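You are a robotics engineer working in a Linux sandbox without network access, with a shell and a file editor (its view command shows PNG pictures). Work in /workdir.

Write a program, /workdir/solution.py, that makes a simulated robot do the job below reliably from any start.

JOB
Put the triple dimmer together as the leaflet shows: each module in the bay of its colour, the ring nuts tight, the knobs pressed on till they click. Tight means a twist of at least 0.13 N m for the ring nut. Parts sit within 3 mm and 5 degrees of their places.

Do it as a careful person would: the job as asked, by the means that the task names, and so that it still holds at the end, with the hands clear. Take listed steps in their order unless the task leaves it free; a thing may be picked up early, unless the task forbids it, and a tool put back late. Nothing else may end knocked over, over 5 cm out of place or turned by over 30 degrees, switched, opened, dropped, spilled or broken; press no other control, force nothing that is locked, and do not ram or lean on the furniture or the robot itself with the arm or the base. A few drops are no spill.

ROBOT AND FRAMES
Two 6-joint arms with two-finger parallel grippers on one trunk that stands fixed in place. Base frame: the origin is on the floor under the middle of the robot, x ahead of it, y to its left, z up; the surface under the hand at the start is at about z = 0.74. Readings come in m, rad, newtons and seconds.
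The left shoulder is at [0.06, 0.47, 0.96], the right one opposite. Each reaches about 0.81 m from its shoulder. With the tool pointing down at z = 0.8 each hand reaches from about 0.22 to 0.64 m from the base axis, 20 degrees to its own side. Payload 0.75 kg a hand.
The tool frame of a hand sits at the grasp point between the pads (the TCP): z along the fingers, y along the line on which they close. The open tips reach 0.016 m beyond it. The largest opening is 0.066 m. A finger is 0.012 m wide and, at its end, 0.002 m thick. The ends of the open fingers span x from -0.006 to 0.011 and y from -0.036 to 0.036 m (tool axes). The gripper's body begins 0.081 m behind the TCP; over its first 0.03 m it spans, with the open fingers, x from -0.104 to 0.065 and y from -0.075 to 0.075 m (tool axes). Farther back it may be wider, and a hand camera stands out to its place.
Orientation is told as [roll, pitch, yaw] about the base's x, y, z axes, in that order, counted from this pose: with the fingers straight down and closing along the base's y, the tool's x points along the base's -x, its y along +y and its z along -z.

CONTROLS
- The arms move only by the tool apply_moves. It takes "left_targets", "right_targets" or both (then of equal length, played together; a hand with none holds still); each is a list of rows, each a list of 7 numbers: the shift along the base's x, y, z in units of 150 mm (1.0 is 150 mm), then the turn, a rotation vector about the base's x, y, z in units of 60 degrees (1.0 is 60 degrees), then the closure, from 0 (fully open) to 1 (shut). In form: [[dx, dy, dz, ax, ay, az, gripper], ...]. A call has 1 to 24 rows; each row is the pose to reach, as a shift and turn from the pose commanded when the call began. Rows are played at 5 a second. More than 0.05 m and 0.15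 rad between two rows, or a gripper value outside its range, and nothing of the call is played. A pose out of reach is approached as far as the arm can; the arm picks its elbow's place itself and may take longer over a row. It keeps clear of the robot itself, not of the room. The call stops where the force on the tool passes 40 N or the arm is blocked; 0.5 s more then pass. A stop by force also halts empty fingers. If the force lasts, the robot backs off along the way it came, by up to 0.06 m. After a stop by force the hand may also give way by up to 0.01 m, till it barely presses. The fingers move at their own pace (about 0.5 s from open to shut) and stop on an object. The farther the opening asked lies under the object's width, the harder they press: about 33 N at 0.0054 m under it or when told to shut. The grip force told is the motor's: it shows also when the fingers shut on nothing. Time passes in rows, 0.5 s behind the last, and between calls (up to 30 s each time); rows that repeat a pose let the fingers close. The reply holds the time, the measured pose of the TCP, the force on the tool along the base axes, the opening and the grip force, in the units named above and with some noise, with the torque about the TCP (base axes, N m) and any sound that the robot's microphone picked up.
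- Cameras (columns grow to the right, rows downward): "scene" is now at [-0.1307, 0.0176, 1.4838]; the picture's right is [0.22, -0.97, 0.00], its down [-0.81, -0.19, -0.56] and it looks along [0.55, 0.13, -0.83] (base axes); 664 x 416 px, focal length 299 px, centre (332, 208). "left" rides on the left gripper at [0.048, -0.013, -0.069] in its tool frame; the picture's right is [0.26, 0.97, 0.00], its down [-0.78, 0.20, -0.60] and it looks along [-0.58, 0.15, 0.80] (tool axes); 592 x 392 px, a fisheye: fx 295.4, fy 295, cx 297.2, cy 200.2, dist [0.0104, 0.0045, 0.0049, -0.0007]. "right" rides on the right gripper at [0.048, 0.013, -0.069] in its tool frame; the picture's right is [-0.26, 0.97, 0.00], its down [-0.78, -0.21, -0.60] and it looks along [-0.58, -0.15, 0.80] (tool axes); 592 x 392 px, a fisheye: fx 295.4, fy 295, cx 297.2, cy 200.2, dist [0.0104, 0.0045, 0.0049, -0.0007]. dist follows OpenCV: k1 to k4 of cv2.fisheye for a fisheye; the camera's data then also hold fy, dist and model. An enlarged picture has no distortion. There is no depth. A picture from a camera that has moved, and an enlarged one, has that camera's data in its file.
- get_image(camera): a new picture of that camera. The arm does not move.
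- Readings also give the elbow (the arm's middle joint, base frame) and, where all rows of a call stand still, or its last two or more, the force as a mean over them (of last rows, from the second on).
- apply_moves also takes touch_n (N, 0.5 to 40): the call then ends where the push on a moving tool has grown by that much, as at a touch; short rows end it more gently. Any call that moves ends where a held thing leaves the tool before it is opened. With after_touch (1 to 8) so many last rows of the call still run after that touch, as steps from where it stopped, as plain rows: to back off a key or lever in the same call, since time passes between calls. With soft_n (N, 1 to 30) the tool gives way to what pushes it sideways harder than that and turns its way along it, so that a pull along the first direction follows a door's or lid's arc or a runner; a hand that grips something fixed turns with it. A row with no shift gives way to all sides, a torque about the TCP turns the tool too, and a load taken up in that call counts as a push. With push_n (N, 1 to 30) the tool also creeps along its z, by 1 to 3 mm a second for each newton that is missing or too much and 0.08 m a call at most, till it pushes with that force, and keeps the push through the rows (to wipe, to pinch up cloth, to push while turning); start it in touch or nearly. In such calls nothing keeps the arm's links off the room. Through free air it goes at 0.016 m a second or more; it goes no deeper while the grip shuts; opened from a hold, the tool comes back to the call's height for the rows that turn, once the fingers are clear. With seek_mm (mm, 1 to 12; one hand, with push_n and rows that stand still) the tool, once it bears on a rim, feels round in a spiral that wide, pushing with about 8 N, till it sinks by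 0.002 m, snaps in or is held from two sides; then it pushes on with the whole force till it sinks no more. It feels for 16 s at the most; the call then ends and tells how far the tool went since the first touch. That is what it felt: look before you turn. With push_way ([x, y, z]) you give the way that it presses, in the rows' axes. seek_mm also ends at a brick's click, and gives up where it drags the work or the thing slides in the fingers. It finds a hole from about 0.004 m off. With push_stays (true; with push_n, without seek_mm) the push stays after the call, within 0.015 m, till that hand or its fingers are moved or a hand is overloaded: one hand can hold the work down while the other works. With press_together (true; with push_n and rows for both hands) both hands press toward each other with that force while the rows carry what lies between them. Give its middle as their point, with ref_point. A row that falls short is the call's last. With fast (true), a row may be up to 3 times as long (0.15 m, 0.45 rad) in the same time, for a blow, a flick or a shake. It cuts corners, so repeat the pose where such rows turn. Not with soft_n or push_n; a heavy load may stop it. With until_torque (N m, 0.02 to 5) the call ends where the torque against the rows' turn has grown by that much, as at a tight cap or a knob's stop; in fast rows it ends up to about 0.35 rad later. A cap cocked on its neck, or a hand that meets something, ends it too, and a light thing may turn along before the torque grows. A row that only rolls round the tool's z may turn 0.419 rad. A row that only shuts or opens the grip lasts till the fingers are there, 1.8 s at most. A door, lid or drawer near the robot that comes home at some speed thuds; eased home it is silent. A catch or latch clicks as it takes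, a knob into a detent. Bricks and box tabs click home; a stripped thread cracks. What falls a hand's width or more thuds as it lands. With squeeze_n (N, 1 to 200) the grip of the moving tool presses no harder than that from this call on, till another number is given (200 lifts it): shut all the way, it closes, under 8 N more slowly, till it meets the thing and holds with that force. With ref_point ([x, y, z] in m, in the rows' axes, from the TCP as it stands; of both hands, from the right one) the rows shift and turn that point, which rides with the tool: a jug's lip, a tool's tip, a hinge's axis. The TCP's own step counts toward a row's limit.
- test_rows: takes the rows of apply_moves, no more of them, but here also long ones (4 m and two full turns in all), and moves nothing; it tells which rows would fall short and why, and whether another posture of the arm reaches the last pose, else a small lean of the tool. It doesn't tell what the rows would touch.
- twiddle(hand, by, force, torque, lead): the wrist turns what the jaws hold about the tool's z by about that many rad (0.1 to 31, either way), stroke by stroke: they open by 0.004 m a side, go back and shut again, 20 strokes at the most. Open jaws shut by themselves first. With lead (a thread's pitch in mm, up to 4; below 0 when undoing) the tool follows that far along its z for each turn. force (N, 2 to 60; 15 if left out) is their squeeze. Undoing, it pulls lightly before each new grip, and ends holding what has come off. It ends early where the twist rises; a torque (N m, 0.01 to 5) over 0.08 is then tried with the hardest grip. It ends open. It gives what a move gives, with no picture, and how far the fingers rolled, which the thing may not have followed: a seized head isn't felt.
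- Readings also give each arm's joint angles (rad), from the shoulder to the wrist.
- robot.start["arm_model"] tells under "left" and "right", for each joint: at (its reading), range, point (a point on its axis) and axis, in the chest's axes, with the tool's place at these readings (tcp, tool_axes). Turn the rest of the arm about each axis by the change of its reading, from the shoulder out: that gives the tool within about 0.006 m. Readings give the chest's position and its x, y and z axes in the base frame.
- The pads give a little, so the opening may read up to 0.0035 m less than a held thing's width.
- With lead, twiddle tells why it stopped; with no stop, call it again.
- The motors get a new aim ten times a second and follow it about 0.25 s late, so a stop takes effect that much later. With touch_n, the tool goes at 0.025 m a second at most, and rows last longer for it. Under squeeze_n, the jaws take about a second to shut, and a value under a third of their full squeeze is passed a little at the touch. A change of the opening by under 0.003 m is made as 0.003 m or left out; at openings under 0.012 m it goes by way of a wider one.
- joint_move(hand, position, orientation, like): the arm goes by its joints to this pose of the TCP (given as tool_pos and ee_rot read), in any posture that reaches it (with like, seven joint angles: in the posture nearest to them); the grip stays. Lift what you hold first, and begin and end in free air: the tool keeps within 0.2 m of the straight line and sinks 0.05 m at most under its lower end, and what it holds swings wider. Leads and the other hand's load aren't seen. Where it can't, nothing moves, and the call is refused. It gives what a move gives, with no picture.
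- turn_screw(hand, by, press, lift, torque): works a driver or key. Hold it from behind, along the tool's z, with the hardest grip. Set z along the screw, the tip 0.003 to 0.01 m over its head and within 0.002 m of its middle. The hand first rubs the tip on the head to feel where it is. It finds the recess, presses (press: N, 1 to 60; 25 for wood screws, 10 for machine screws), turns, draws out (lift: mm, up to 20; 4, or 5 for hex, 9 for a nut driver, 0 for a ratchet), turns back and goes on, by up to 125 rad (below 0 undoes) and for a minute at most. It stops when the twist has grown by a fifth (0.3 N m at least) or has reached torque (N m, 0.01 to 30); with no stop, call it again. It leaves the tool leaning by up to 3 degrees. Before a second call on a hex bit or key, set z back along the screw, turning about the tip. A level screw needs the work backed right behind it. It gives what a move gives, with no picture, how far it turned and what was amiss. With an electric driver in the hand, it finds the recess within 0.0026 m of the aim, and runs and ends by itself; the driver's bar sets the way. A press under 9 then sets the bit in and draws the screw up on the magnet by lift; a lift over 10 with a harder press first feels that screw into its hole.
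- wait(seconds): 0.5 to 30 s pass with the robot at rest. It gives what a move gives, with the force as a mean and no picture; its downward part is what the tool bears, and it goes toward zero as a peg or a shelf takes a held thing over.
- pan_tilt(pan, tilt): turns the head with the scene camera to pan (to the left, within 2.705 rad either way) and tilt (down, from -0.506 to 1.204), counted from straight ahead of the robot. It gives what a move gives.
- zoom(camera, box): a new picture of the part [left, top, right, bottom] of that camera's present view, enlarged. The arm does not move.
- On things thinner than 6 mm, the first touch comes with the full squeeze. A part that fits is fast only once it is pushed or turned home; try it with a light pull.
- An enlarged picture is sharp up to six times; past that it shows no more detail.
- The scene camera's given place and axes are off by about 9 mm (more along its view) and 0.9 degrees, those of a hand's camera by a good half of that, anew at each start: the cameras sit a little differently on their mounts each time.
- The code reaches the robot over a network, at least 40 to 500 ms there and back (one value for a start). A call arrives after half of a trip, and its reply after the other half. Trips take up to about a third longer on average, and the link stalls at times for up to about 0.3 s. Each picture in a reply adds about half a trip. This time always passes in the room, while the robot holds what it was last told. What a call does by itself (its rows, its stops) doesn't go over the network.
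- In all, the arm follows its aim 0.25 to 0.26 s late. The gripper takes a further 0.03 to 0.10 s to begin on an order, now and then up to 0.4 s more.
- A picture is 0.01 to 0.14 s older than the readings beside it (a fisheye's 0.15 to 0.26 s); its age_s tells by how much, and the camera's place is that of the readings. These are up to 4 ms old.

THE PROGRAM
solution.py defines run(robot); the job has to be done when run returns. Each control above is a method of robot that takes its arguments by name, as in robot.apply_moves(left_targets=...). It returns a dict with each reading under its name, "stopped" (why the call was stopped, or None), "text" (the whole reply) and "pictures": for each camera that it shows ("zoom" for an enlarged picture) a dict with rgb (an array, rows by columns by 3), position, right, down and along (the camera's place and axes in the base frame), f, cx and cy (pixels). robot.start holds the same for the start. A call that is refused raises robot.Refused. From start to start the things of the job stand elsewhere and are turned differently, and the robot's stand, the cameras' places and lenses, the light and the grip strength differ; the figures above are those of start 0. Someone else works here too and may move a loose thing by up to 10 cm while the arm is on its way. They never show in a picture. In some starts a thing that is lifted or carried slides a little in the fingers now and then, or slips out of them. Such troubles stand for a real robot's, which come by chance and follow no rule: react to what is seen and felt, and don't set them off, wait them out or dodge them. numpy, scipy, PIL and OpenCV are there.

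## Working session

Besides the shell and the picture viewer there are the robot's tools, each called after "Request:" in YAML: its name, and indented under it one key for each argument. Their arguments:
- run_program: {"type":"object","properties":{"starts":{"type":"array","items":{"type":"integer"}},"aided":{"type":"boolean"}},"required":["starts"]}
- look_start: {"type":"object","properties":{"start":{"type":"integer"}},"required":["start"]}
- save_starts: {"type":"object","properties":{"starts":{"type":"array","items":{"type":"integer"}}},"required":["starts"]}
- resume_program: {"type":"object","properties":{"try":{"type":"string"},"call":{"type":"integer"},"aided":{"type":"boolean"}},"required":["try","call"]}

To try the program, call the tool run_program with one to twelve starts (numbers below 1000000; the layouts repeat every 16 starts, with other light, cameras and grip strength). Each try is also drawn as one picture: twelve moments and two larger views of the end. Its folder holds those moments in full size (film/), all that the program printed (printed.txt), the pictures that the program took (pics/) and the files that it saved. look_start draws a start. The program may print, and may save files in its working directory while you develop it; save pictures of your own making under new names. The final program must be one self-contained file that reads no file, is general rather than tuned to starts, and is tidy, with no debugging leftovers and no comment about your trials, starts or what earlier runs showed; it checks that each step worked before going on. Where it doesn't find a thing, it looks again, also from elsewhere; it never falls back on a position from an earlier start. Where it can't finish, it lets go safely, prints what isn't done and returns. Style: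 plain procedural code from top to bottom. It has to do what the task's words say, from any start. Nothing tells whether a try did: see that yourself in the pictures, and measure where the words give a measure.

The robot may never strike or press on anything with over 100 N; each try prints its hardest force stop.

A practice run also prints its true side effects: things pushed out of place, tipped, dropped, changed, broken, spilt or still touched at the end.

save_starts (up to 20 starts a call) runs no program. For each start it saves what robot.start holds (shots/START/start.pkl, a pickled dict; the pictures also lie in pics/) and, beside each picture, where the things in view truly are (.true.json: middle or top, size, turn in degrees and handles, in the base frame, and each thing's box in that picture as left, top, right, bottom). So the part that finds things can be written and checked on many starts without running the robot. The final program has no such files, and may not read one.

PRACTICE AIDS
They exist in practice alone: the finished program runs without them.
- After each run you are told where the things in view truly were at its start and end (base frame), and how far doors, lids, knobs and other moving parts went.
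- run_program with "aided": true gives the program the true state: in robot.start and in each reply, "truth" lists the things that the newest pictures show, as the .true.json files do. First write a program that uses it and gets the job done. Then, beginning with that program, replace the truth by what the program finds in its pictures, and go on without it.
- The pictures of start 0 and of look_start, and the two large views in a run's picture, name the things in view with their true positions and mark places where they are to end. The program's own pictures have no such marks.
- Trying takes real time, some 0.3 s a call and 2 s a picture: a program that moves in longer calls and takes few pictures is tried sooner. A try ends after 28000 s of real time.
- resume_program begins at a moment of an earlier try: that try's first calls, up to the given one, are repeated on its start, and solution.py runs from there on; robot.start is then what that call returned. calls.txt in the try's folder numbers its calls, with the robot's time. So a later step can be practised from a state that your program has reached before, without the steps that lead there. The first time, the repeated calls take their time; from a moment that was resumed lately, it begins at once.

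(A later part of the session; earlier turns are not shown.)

```bash
cd /workdir; for r in 018 019 020 021 022; do echo "=== $r"; sed -n '/^def run/,$p' runs/${r}_start23/solution.py | cut -c1-220 | head -40; head -c 2600 runs/${r}_start23/printed.txt | cut -c1-190; done
```

```text
=== 018
def run(robot):
    restore(robot,'016_start23/ck/plates.pkl'); H=state['housing']
    h='left'; bay=50
    t=thing('nut',carry(H,(0,.05,0))); c=to_world(t); pose=shift(c[0],c[1],.752); goal=H@shift(0,bay*MM,.036)
    best=None
    for az in span(np.pi,10*DEG):
        for az2 in span(np.pi,10*DEG):
            g=tool_for(attitude(az,0),carry(pose,(0,0,0)),(0.5,0,19)); g2=tool_for(attitude(az2,0),carry(goal,(0,0,0)),(.5,0,19))
            j1,j2=joints_for(h,g),joints_for(h,g2)
            m=min(joint_margin(j1),joint_margin(j2))-.01*abs(j2[5])-.01*abs(j1[5])
            if best is None or m>best[0]: best=(m,g,g2,j1,j2)
    m,g,g2,j1,j2=best; print(m,j1,j2); G=inv(pose)@g
    set_jaws(h,.036); travel(h,shift(z=.03)@pose@G)
    pose,_=look(h,'before',NUT,pose,(0,0,4),.03,[.004,.004,.0005,.01,.01,.001])
    pose=shift(pose[0,3],pose[1,3],.752)
    lower(h,pose@G,(15,6,0),True); grip(h,15); inhand=inv(tool_now(h))@pose
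    lower(h,pose@G,(30,),True)
    now,p=look(h,'held',NUT,tool_now(h)@inhand,(0,0,4),.025,[.003]*3+[.1,.1,.001],.003); inhand=inv(p['tool'])@now
    travel(h,shift(z=.07)@pose@G); travel(h,shift(z=.04)@g2)
    now,p=look(h,'held2',NUT,tool_now(h)@inhand,(0,0,4),.025,[.003]*3+[.1,.1,.001],.003); inhand=inv(p['tool'])@now
    print('inhand',mm(inhand[:3,3]),inhand[:3,2])
    P,_=look(h,'plate',PLATE,H@shift(z=.033),(0,bay/2,3),.07,[.002]*3+[.01]*3,.003)
    seat=carry(P,(0,bay*MM,.003)); g=tool_for(g2,seat,inhand[:3,3]/MM)
    lower(h,g,(28,23,15,9,7)); lower(h,g,(5,3,1),free=False)
    print(show(true_of('nut',seat,cam=h))); note('on',take_close_up(h,seat,.03))
    checkpoint('nut_on')
    for k in range(3):
        r=command('twiddle',hand=h,by=3.0,lead=1.0,torque=0.15); print(said(r)); T=tool_now(h); print('  z',mm(T[:3,3]-g[:3,3]),r['time_s'],r[h+'_contact_force'],r[h+'_torque'],opening(h),joints_now(h))
        print(show(true_of('nut',seat,cam=h))); note('tw',take_close_up(h,seat,.03))
0.04277960195559073 [ 0.7539  1.1068  0.7081 -0.0364  1.3521  0.0057] [ 0.889   1.0606  0.6772 -0.0365  1.4289 -0.0335]
  look before q 0.61 [-0.   0.3  1. ] [-0.1 -0.4  0. ]
   at 0 err [ 0.7  0.9 -0.4] [-0.4 -2.7  4.4] F [-8.2, 7.6, 1.7]  
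  grip 0.0186 11.9 []
   at 30 err [-0.9 -0.4 -1.6] [-0.4  3.8 -3.1] F [0.2, -0.1, -3.1]  
  look held q 0.67 [1.  0.4 1.5] [-0.1  0.  -0. ]
  look held2 q 0.66 [-0.7 -0.3 -0.1] [-0.  -0.1 -0. ]
inhand [ 1.8  0.7 16.9] [-0.009   0.0014 -1.    ]
  look plate q 0.71 [0.1 0.8 0.9] [-0.1  0.4 -0.1]
   at 28 err [-1.8  0.3 -2.9] [3.4 3.3 0.2] F [0.5, -0.7, 2.6]  
   at 23 err [ 1.4 -1.6 -0.7] [-1.8 -3.2  0.2] F [1.6, -1.6, 1.3]  
   at 15 err [-1.2  1.8 -1.3] [9.4 5.3 0.9] F [9.7, -12.9, -1.8]  
   at 9 err [-1.3  0.9  0.5] [ 1.4  4.  -0.2] F [0.0, 0.4, 2.0]  
   at 7 err [ 0.  -0.3  0. ] [-0.5 -0.  -0.1] F [-3.7, 5.0, -0.5]  
   at 5 err [ 0.6 -0.6  1. ] [-2.9 -1.9  0.1] F [2.4, -4.4, 5.5]  
   at 3 err [ 0.7 -0.6  3. ] [-2.9 -1.9  0.1] F [-3.5, 3.8, 6.4]  
   at 1 err [ 0.9 -0.8  4.9] [-3.2 -4.6  2.2] F [0.4, 1.2, 9.0]  
('ring nut', 'rel', [-0.0, 50.0, 46.0], 95.0, 0, {})
CK nut_on calls 248 t 517.5
['fingers rolled: 3.002', 'strokes: 5']
  z [ 0.9  0.3 -0.5] 548.5 [2.5, -2.0, -0.9] [0.03, -0.03, 0.02] 0.0294 [ 0.8888  1.0669  0.6705 -0.0405  1.4266 -2.4299]
('ring nut', 'rel', [-0.0, 50.0, 45.0], -77.0, 0, {})
['stopped: the force on the tool changed by as much as was asked; the commanded pose is now the measured one', 'fingers rolled: 0.0', 'strokes: 0']
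  z [-0.1 -2.7 -0.7] 582.7 [-1.8, 2.0, 1.0] [-0.21, 0.02, 0.01] 0.066 [ 0.8944  1.066   0.673  -0.0437  1.416  -3.061 ]
('ring nut', 'rel', [-0.0, 51.0, 45.0], -76.0, 0, {})
['fingers rolled: 1.868', 'strokes: 5', 'stopped: the arm has no room for the strokes']
  z [ 1.  -1.2  4.9] 639.5 [1.6, -2.9, 0.2] [0.06, 0.01, 0.03] 0.0186 [ 0.8937  1.0867  0.6132 -0.0506  1.4751 -2.7692]
('ring nut', 'rel', [-0.0, 49.0, 45.0], -171.0, 0, {})
=== 019
def run(robot):
    restore(robot,'018_start23/ck/nut_on.pkl'); H=state['housing']; h='left'; seat=carry(H,(0,.05,.036)); print(arms[h]['signs'])
    r=roll(h,2.8,until_torque=.15); rep(h,r,seat)
    for k in range(8):
        set_jaws(h,.03); roll(h,-2.8)
        g=tool_for(tool_now(h),seat,(0,0,19.5)); glide(h,g); 
        grip(h,20)
        for to in (0,2.8):
            r=roll(h,to,until_torque=.15); rep(h,r,seat,k)
            if r['stopped']: break
        if r['stopped']: break
    checkpoint('snug')
    note('tw',take_close_up(h,seat,.03))
    for k in range(10):
        if joints_now(h)[5]>2.6: set_jaws(h,.03); roll(h,0); grip(h,20)
        r=roll(h,arms[h]['aim'][5]+.1,.05); rep(h,r,seat,'more')
    grip(h,200)
    for k in range(10):
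        if joints_now(h)[5]>2.6: set_jaws(h,.03); roll(h,0); grip(h,200)
        r=roll(h,arms[h]['aim'][5]+.2,.05); rep(h,r,seat,'hard')
[-1.  1.  1. -1.  1. -1.]
 t 523.0 q6 2.790 aim 2.800 tq 0.03 F [9.0, -9.6, 4.2] w 0.0159 12.9 tool [ 2.2 -4.  19. ] nut ([-1.0, 54.0, 47.0], 98.0, 5) 
  grip 0.0183 17.9 []
0 t 536.8 q6 -0.004 aim 0.000 tq 0.00 F [9.1, -11.3, -0.1] w 0.0183 17.6 tool [-0.3 -1.5 18.7] nut ([-0.0, 49.0, 46.0], -117.0, 0) 
0 t 539.9 q6 2.796 aim 2.800 tq -0.01 F [-0.2, 1.0, -0.2] w 0.0183 17.6 tool [-0.3 -0.9 19.6] nut ([-1.0, 51.0, 47.0], 43.0, 0) 
  grip 0.0183 18.0 []
1 t 553.2 q6 -0.002 aim 0.000 tq 0.02 F [6.1, -7.2, -1.1] w 0.0183 18.0 tool [ 0.2  1.5 22. ] nut ([-1.0, 53.0, 48.0], -157.0, 1) 
1 t 556.3 q6 2.797 aim 2.800 tq -0.02 F [2.8, -2.4, -1.7] w 0.0183 18.4 tool [ 0.3  1.4 23.7] nut ([-0.0, 51.0, 50.0], 3.0, 1) 
  grip 0.0183 17.9 []
2 t 569.9 q6 -0.002 aim 0.000 tq 0.02 F [2.1, -2.0, 4.5] w 0.0183 18.1 tool [-0.1 -0.5 18.4] nut ([-1.0, 51.0, 46.0], 168.0, 0) 
2 t 573.1 q6 2.800 aim 2.800 tq 0.01 F [-0.6, 1.0, 5.1] w 0.0183 17.9 tool [-0.4  0.4 18.4] nut ([-1.0, 50.0, 46.0], -32.0, 0) 
  grip 0.0189 19.2 []
3 t 586.6 q6 -0.002 aim 0.000 tq -0.01 F [7.1, -9.1, 5.0] w 0.0183 18.4 tool [ 1.2 -0.2 18.4] nut ([-0.0, 51.0, 46.0], 58.0, 0) 
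3 t 589.7 q6 2.803 aim 2.800 tq 0.00 F [3.5, -4.3, 0.7] w 0.0183 17.9 tool [ 1.5  0.2 18.4] nut ([1.0, 50.0, 46.0], -142.0, 0) 
  grip 0.0186 17.2 []
4 t 603.1 q6 0.004 aim 0.000 tq 0.03 F [-6.5, 9.0, -0.8] w 0.0183 19.3 tool [-0.2 -0.1 19.6] nut ([-1.0, 52.0, 46.0], 21.0, 1) 
4 t 606.3 q6 2.800 aim 2.800 tq 0.03 F [6.2, -7.7, 7.5] w 0.0183 19.5 tool [ 0.2 -0.1 18.7] nut ([-0.0, 50.0, 46.0], -178.0, 0) 
  grip 0.0189 18.1 []
5 t 619.5 q6 -0.002 aim 0.000 tq 0.01 F [4.0, -4.1, -1.0] w 0.0189 17.9 tool [-1.  -0.9 21.7] nut ([-2.0, 50.0, 49.0], -35.0, 1) 
5 t 622.6 q6 2.800 aim 2.800 tq 0.01 F [0.8, -1.4, -1.6] w 0.0189 17.7 tool [-0.8 -0.9 23.9] nut ([-1.0, 49.0, 50.0], 125.0, 1) 
  grip 0.0189 17.3 []
6 t 636.0 q6 -0.005 aim 0.000 tq 0.01 F [0.6, -0.6, 3.2] w 0.0183 19.0 tool [ 0.   0.7 17.4] nut ([-0.0, 51.0, 46.0], -84.0, 1) 
6 t 639.2 q6 2.796 aim 2.800 tq -0.01 F [-1.7, 1.0, 0.6] w 0.0183 19.1 tool [-0.5  0.7 17.8] nut ([-1.0, 52.0, 46.0], 77.0, 1) 
  grip 0.0186 19.5 []
7 t 652.5 q6 -0.007 aim 0.000 tq 0.06 F [-2.6, 4.3, -2.7] w 0.0183 18.7 tool [-1.7  0.5 25.1] nut ([-3.0, 53.0, 52.0], -122.0, 1) 
7 t 655.6 q6 2.794 aim 2.800 tq 0.02 F [5.1, -5.5, -2.2] w 0.0183 19.0 tool [-1.7 -0.4 22.7] nut ([-2.0, 49.0, 50.0], 38.0, 3) 
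CK snug calls 322 t 655.6
  grip 0.0189 18.1 []
more t 666.2 q6 0.094 aim 0.100 tq 0.00 F [4.2, -5.0, -0.7] w 0.0183 18.1 tool [-1.9  1.  24.5] nut ([-0.0, 50.0, 46.0], 38.0, 0) 
more t 668.6 q6 0.189 aim 0
=== 020
def run(robot):
    restore(robot,'018_start23/ck/nut_on.pkl'); H=state['housing']; h='left'; seat=carry(H,(0,.05,.036)); s=arms[h]['signs'][5]
    r=roll(h,2.8,3,until_torque=.15); rep(h,r,seat)
    for k in range(8):
        send(h,[pushing(h,joints_now(h),0*Z)]); set_jaws(h,.03); roll(h,-2.8)
        g=tool_for(tool_now(h),seat,(0,0,20)); glide(h,g); 
        grip(h,20); print('  tool',mm(tool_now(h)[:3,3]-seat))
        for to in (0,2.8):
            r=roll(h,to,3,until_torque=.15); rep(h,r,seat,k)
            if r['stopped']: break
        if r['stopped']: break
    checkpoint('snug')
    note('tw',take_close_up(h,seat,.03))
    for sq,st in((20,.1),(200,.2)):
      grip(h,sq)
      for k in range(8):
        if s*joints_now(h)[5]>2.6: send(h,[pushing(h,joints_now(h),0*Z)]); set_jaws(h,.03); roll(h,0); grip(h,sq)
        r=roll(h,s*joints_now(h)[5]+st,3,.05); rep(h,r,seat,sq)
Traceback (most recent call last):
  File "solution.py", line 800, in run
    r=roll(h,2.8,3,until_torque=.15); rep(h,r,seat)
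  File "solution.py", line 793, in roll
    a=pushing(h,joints_now(h),-push*Z); b=a.copy(); b[5]=to*arms[h]['signs'][5]
      ^^^^^^^
NameError: name 'pushing' is not defined
=== 021
def run(robot):
    restore(robot,'018_start23/ck/nut_on.pkl'); H=state['housing']; h='left'; seat=carry(H,(0,.05,.036)); s=arms[h]['signs'][5]
    r=roll(h,2.8,3,until_torque=.15); rep(h,r,seat)
    for k in range(8):
        send(h,[pushing(h,joints_now(h),0*Z)]); set_jaws(h,.03); roll(h,-2.8)
        g=tool_for(tool_now(h),seat,(0,0,20)); glide(h,g); 
        grip(h,20); print('  tool',mm(tool_now(h)[:3,3]-seat))
        for to in (0,2.8):
            r=roll(h,to,3,until_torque=.15); rep(h,r,seat,k)
            if r['stopped']: break
        if r['stopped']: break
    checkpoint('snug')
    note('tw',take_close_up(h,seat,.03))
    for sq,st in((20,.1),(200,.2)):
      grip(h,sq)
      for k in range(8):
        if s*joints_now(h)[5]>2.6: send(h,[pushing(h,joints_now(h),0*Z)]); set_jaws(h,.03); roll(h,0); grip(h,sq)
        r=roll(h,s*joints_now(h)[5]+st,3,.05); rep(h,r,seat,sq)
 t 521.4 q6 2.793 aim 2.800 tq 0.02 F [-5.5, 7.5, 8.0] w 0.0186 12.7 tool [ 0.8 -1.1 23. ] nut ([1.0, 49.0, 45.0], -64.0, 0) 
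  grip 0.0186 17.7 []
  tool [-0.1  0.5 20. ]
0 t 537.2 q6 -0.004 aim 0.000 tq -0.03 F [2.1, -2.6, 8.7] w 0.0186 17.9 tool [ 0.8 -1.1 18.9] nut ([-1.0, 51.0, 45.0], 134.0, 0) 
0 t 540.7 q6 2.793 aim 2.800 tq -0.04 F [-1.0, 1.7, 8.2] w 0.0186 17.7 tool [-0.1 -0.4 18.3] nut ([-0.0, 50.0, 44.0], -26.0, 0) 
  grip 0.0186 17.7 []
  tool [ 0.2 -1.  20.7]
1 t 556.4 q6 -0.006 aim 0.000 tq -0.04 F [4.8, -3.8, 8.7] w 0.0183 19.3 tool [ 0.5 -0.5 18. ] nut ([-1.0, 50.0, 44.0], 169.0, 0) 
1 t 559.7 q6 2.795 aim 2.800 tq -0.05 F [-2.0, 2.9, 6.6] w 0.0183 18.9 tool [ 0.8 -0.2 17.2] nut ([-0.0, 51.0, 44.0], 9.0, 0) 
  grip 0.0186 17.9 []
  tool [ 0.1  0.  20.5]
2 t 575.5 q6 -0.005 aim 0.000 tq -0.02 F [5.8, -6.8, 8.7] w 0.0186 17.1 tool [ 0.6 -0.9 18.7] nut ([-1.0, 51.0, 43.0], -154.0, 0) 
2 t 579.3 q6 2.794 aim 2.800 tq -0.03 F [-2.4, 2.9, 9.7] w 0.0186 18.1 tool [ 0.  -0.2 17. ] nut ([-0.0, 50.0, 43.0], 45.0, 0) 
  grip 0.0186 17.3 []
  tool [ 0.3 -0.4 17.8]
3 t 594.1 q6 -0.542 aim -0.542 tq 0.03 F [5.8, -7.9, 5.9] w 0.0186 17.6 tool [ 1.3 -0.7 17. ] nut ([-0.0, 51.0, 42.0], -87.0, 0) ['stopped in row 9 (left hand): the torque grew by the amount
CK snug calls 288 t 594.1
  grip 0.0183 19.2 []
20 t 600.3 q6 -0.471 aim -0.454 tq -0.02 F [-5.2, 6.9, 9.2] w 0.0183 19.8 tool [ 1.4 -0.5 17.1] nut ([-0.0, 51.0, 42.0], -91.0, 0) 
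20 t 602.9 q6 -0.395 aim -0.371 tq -0.04 F [-4.6, 6.2, 9.1] w 0.0183 19.6 tool [ 1.8 -0.6 17.1] nut ([-0.0, 51.0, 42.0], -96.0, 0) 
20 t 605.5 q6 -0.321 aim -0.295 tq -0.04 F [-5.0, 6.5, 10.3] w 0.0183 19.4 tool [ 1.8 -0.4 17. ] nut ([-0.0, 51.0, 42.0], -100.0, 0) 
20 t 608.0 q6 -0.240 aim -0.221 tq -0.03 F [-6.0, 6.9, 9.9] w 0.0183 19.5 tool [ 1.8 -0.5 17. ] nut ([-0.0, 51.0, 42.0], -105.0, 0) 
20 t 610.5 q6 -0.165 aim -0.140 tq -0.11 F [3.8, -5.6, 14.6] w 0.0183 19.6 tool [ 1.8 -0.5 16.9] nut ([-0.0, 51.0, 42.0], -109.0, 0) 
20 t 613.0 q6 -0.084 aim -0.065 tq -0.06 F [-0.4, 0.4, 10.0] w 0.0183 19.2 tool [ 1.8 -0.7 17. ] nut ([-0.0, 51.0, 42.0], -114.0, 0) 
20 t 615.6 q6 -0.004 aim 0.016 tq -0.05 F [-0.4, 0.6, 11.0] w 0.0183 19.1 tool [ 1.8 -0.8 17. ] nut ([-0.0, 51.0, 42.0], -118.0, 0) 
20 t 618.2 q6 0.069 aim 0.096 tq -0.06 F [-5.7, 7.5, 10.6] w 0.0183 19.5 tool [ 1.8 -0.9 16.9] nut ([-0.0, 51.0, 42.0], -122.0, 0) 
  grip 0.0183 32.5 []
200 t 624.0 q6 0.252 aim 0.277 tq -0.08 F [3.4, -3.4, 12.4] w 0.0183 33.2 tool [ 1.8 -1.4 17.1] nut ([-0.0, 50.0, 42.0], -133.0, 0) 
200 t
=== 022
def run(robot):
    restore(robot,'021_start23/ck/snug.pkl'); H=state['housing']; h='left'; seat=carry(H,(0,.05,.036)); s=arms[h]['signs'][5]
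    def regrip(sq):
        send(h,[pushing(h,joints_now(h),0*Z)]); set_jaws(h,.03); glide(h,shift(z=.008)@tool_now(h)); roll(h,-2.8)
        g=tool_for(tool_now(h),seat,(0,0,21)); glide(h,g); 
        grip(h,sq); print('  tool',mm(tool_now(h)[:3,3]-seat))
    for k in range(5):
        regrip(20)
        for to in (-1.4,0,1.4,2.8):
            r=roll(h,to,0,until_torque=.15); rep(h,r,seat,k)
            if r['stopped']: break
        if r['stopped']: break
    checkpoint('snug')
    note('tw',take_close_up(h,seat,.03))
    for sq,st in((20,.05),(200,.15)):
      regrip(sq)
      for k in range(7):
        r=roll(h,s*arms[h]['aim'][5]+st,0,.05); rep(h,r,seat,sq)
  grip 0.0192 18.0 []
  tool [-0.1  1.  17.2]
0 t 608.8 q6 -1.412 aim -1.400 tq -0.00 F [-0.2, 2.6, -3.1] w 0.0192 17.4 tool [ 2.2  1.9 20.1] nut ([-1.0, 51.0, 45.0], -168.0, 0) 
0 t 611.5 q6 -0.013 aim 0.000 tq -0.04 F [4.1, -5.6, -0.6] w 0.0192 17.8 tool [ 1.8 -0.9 25.8] nut ([-1.0, 52.0, 49.0], 113.0, 1) 
0 t 614.3 q6 1.384 aim 1.400 tq -0.03 F [4.7, -7.5, -0.7] w 0.0192 18.0 tool [-0.9 -3.3 25.7] nut ([-0.0, 50.0, 49.0], 33.0, 3) 
0 t 617.1 q6 2.788 aim 2.800 tq -0.01 F [1.2, -1.8, -2.7] w 0.0192 17.4 tool [-1.1 -1.1 23.4] nut ([1.0, 49.0, 46.0], -48.0, 2) 
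  grip 0.0189 17.6 []
  tool [ 1.3 -2.9 24. ]
1 t 633.0 q6 -1.419 aim -1.400 tq -0.06 F [3.9, -6.7, 2.4] w 0.0189 17.3 tool [-0.2 -2.  23.8] nut ([1.0, 50.0, 41.0], -127.0, 0) 
1 t 636.3 q6 -0.016 aim 0.000 tq -0.05 F [2.0, -1.8, 0.5] w 0.0183 18.7 tool [-0.2 -0.1 22.2] nut ([1.0, 49.0, 41.0], 165.0, 1) 
1 t 639.9 q6 1.394 aim 1.400 tq -0.01 F [-0.6, 1.1, -2.3] w 0.0183 18.6 tool [ 0.5  1.5 21.7] nut ([-1.0, 51.0, 41.0], 85.0, 0) 
1 t 643.0 q6 2.795 aim 2.800 tq -0.06 F [1.4, -2.4, -1.4] w 0.0183 18.2 tool [-0.5  1.2 24.1] nut ([-2.0, 52.0, 42.0], 8.0, 4) 
  grip 0.0183 18.1 []
  tool [-0.1 -0.3 21.1]
2 t 658.9 q6 -1.409 aim -1.400 tq -0.05 F [-2.8, 3.7, -1.9] w 0.0183 17.5 tool [-0.3 -0.2 23.3] nut ([-0.0, 51.0, 42.0], -74.0, 1) 
2 t 661.6 q6 -0.016 aim 0.000 tq -0.03 F [8.4, -10.7, 0.3] w 0.0183 17.5 tool [-0.2  0.6 20.9] nut ([-0.0, 51.0, 40.0], -154.0, 0) 
2 t 664.3 q6 1.387 aim 1.400 tq -0.03 F [7.0, -8.7, 3.0] w 0.0183 17.2 tool [ 0.6  0.7 20.6] nut ([-0.0, 51.0, 40.0], 126.0, 0) 
2 t 668.6 q6 2.805 aim 2.805 tq -0.03 F [-1.9, 3.1, -0.4] w 0.0 26.1 tool [ 8.9  3.4 26.5] nut ([-104.0, 247.0, 4.0], 160.0, 0) ['stopped in row 6 (left hand): the held thing left the tool; 
CK snug calls 333 t 668.6
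  grip 0.0048 19.5 []
  tool [-1.3  1.1 25.6]
20 t 685.8 q6 -2.776 aim -2.771 tq -0.02 F [-0.8, 4.6, 0.2] w 0.0048 19.7 tool [-1.8  1.2 25.6] nut ([-2.0, 50.0, 40.0], 89.0, 0) 
20 t 688.2 q6 -2.736 aim -2.721 tq -0.09 F [2.1, -0.8, 1.3] w 0.0048 21.0 tool [-1.8  0.9 25.5] nut ([-2.0, 50.0, 40.0], 89.0, 0) 
20 t 690.5 q6 -2.683 aim -2.671 tq -0.03 F [-6.1, 8.6, -0.5] w 0.0048 21.3 tool [-2.5  0.8 26.2] nut ([-2.0, 50.0, 41.0], 89.0, 1) 
20 t 692.9 q6 -2.635 aim -2.621 tq -0.04 F [5.8, -5.1, 2.9] w 0.0051 20.9 tool [-2.3  0.8 25.6] nut ([-2.0, 50.0, 40.0], 89.0, 0) 
20 t 695.2 q6 -2.584 aim -2.571 tq -0.04 F [-3.7, 5.8, 0.7] w 0.0048 20.3 tool [-2.4  0.8 26.3] nut ([-2.0, 50.0, 41.0], 89.0, 1) 
20 t 697.5 q6 -2.530 aim -2.521 tq -0.08 F [2.8, -1.9, 2.7] w 0.004
```

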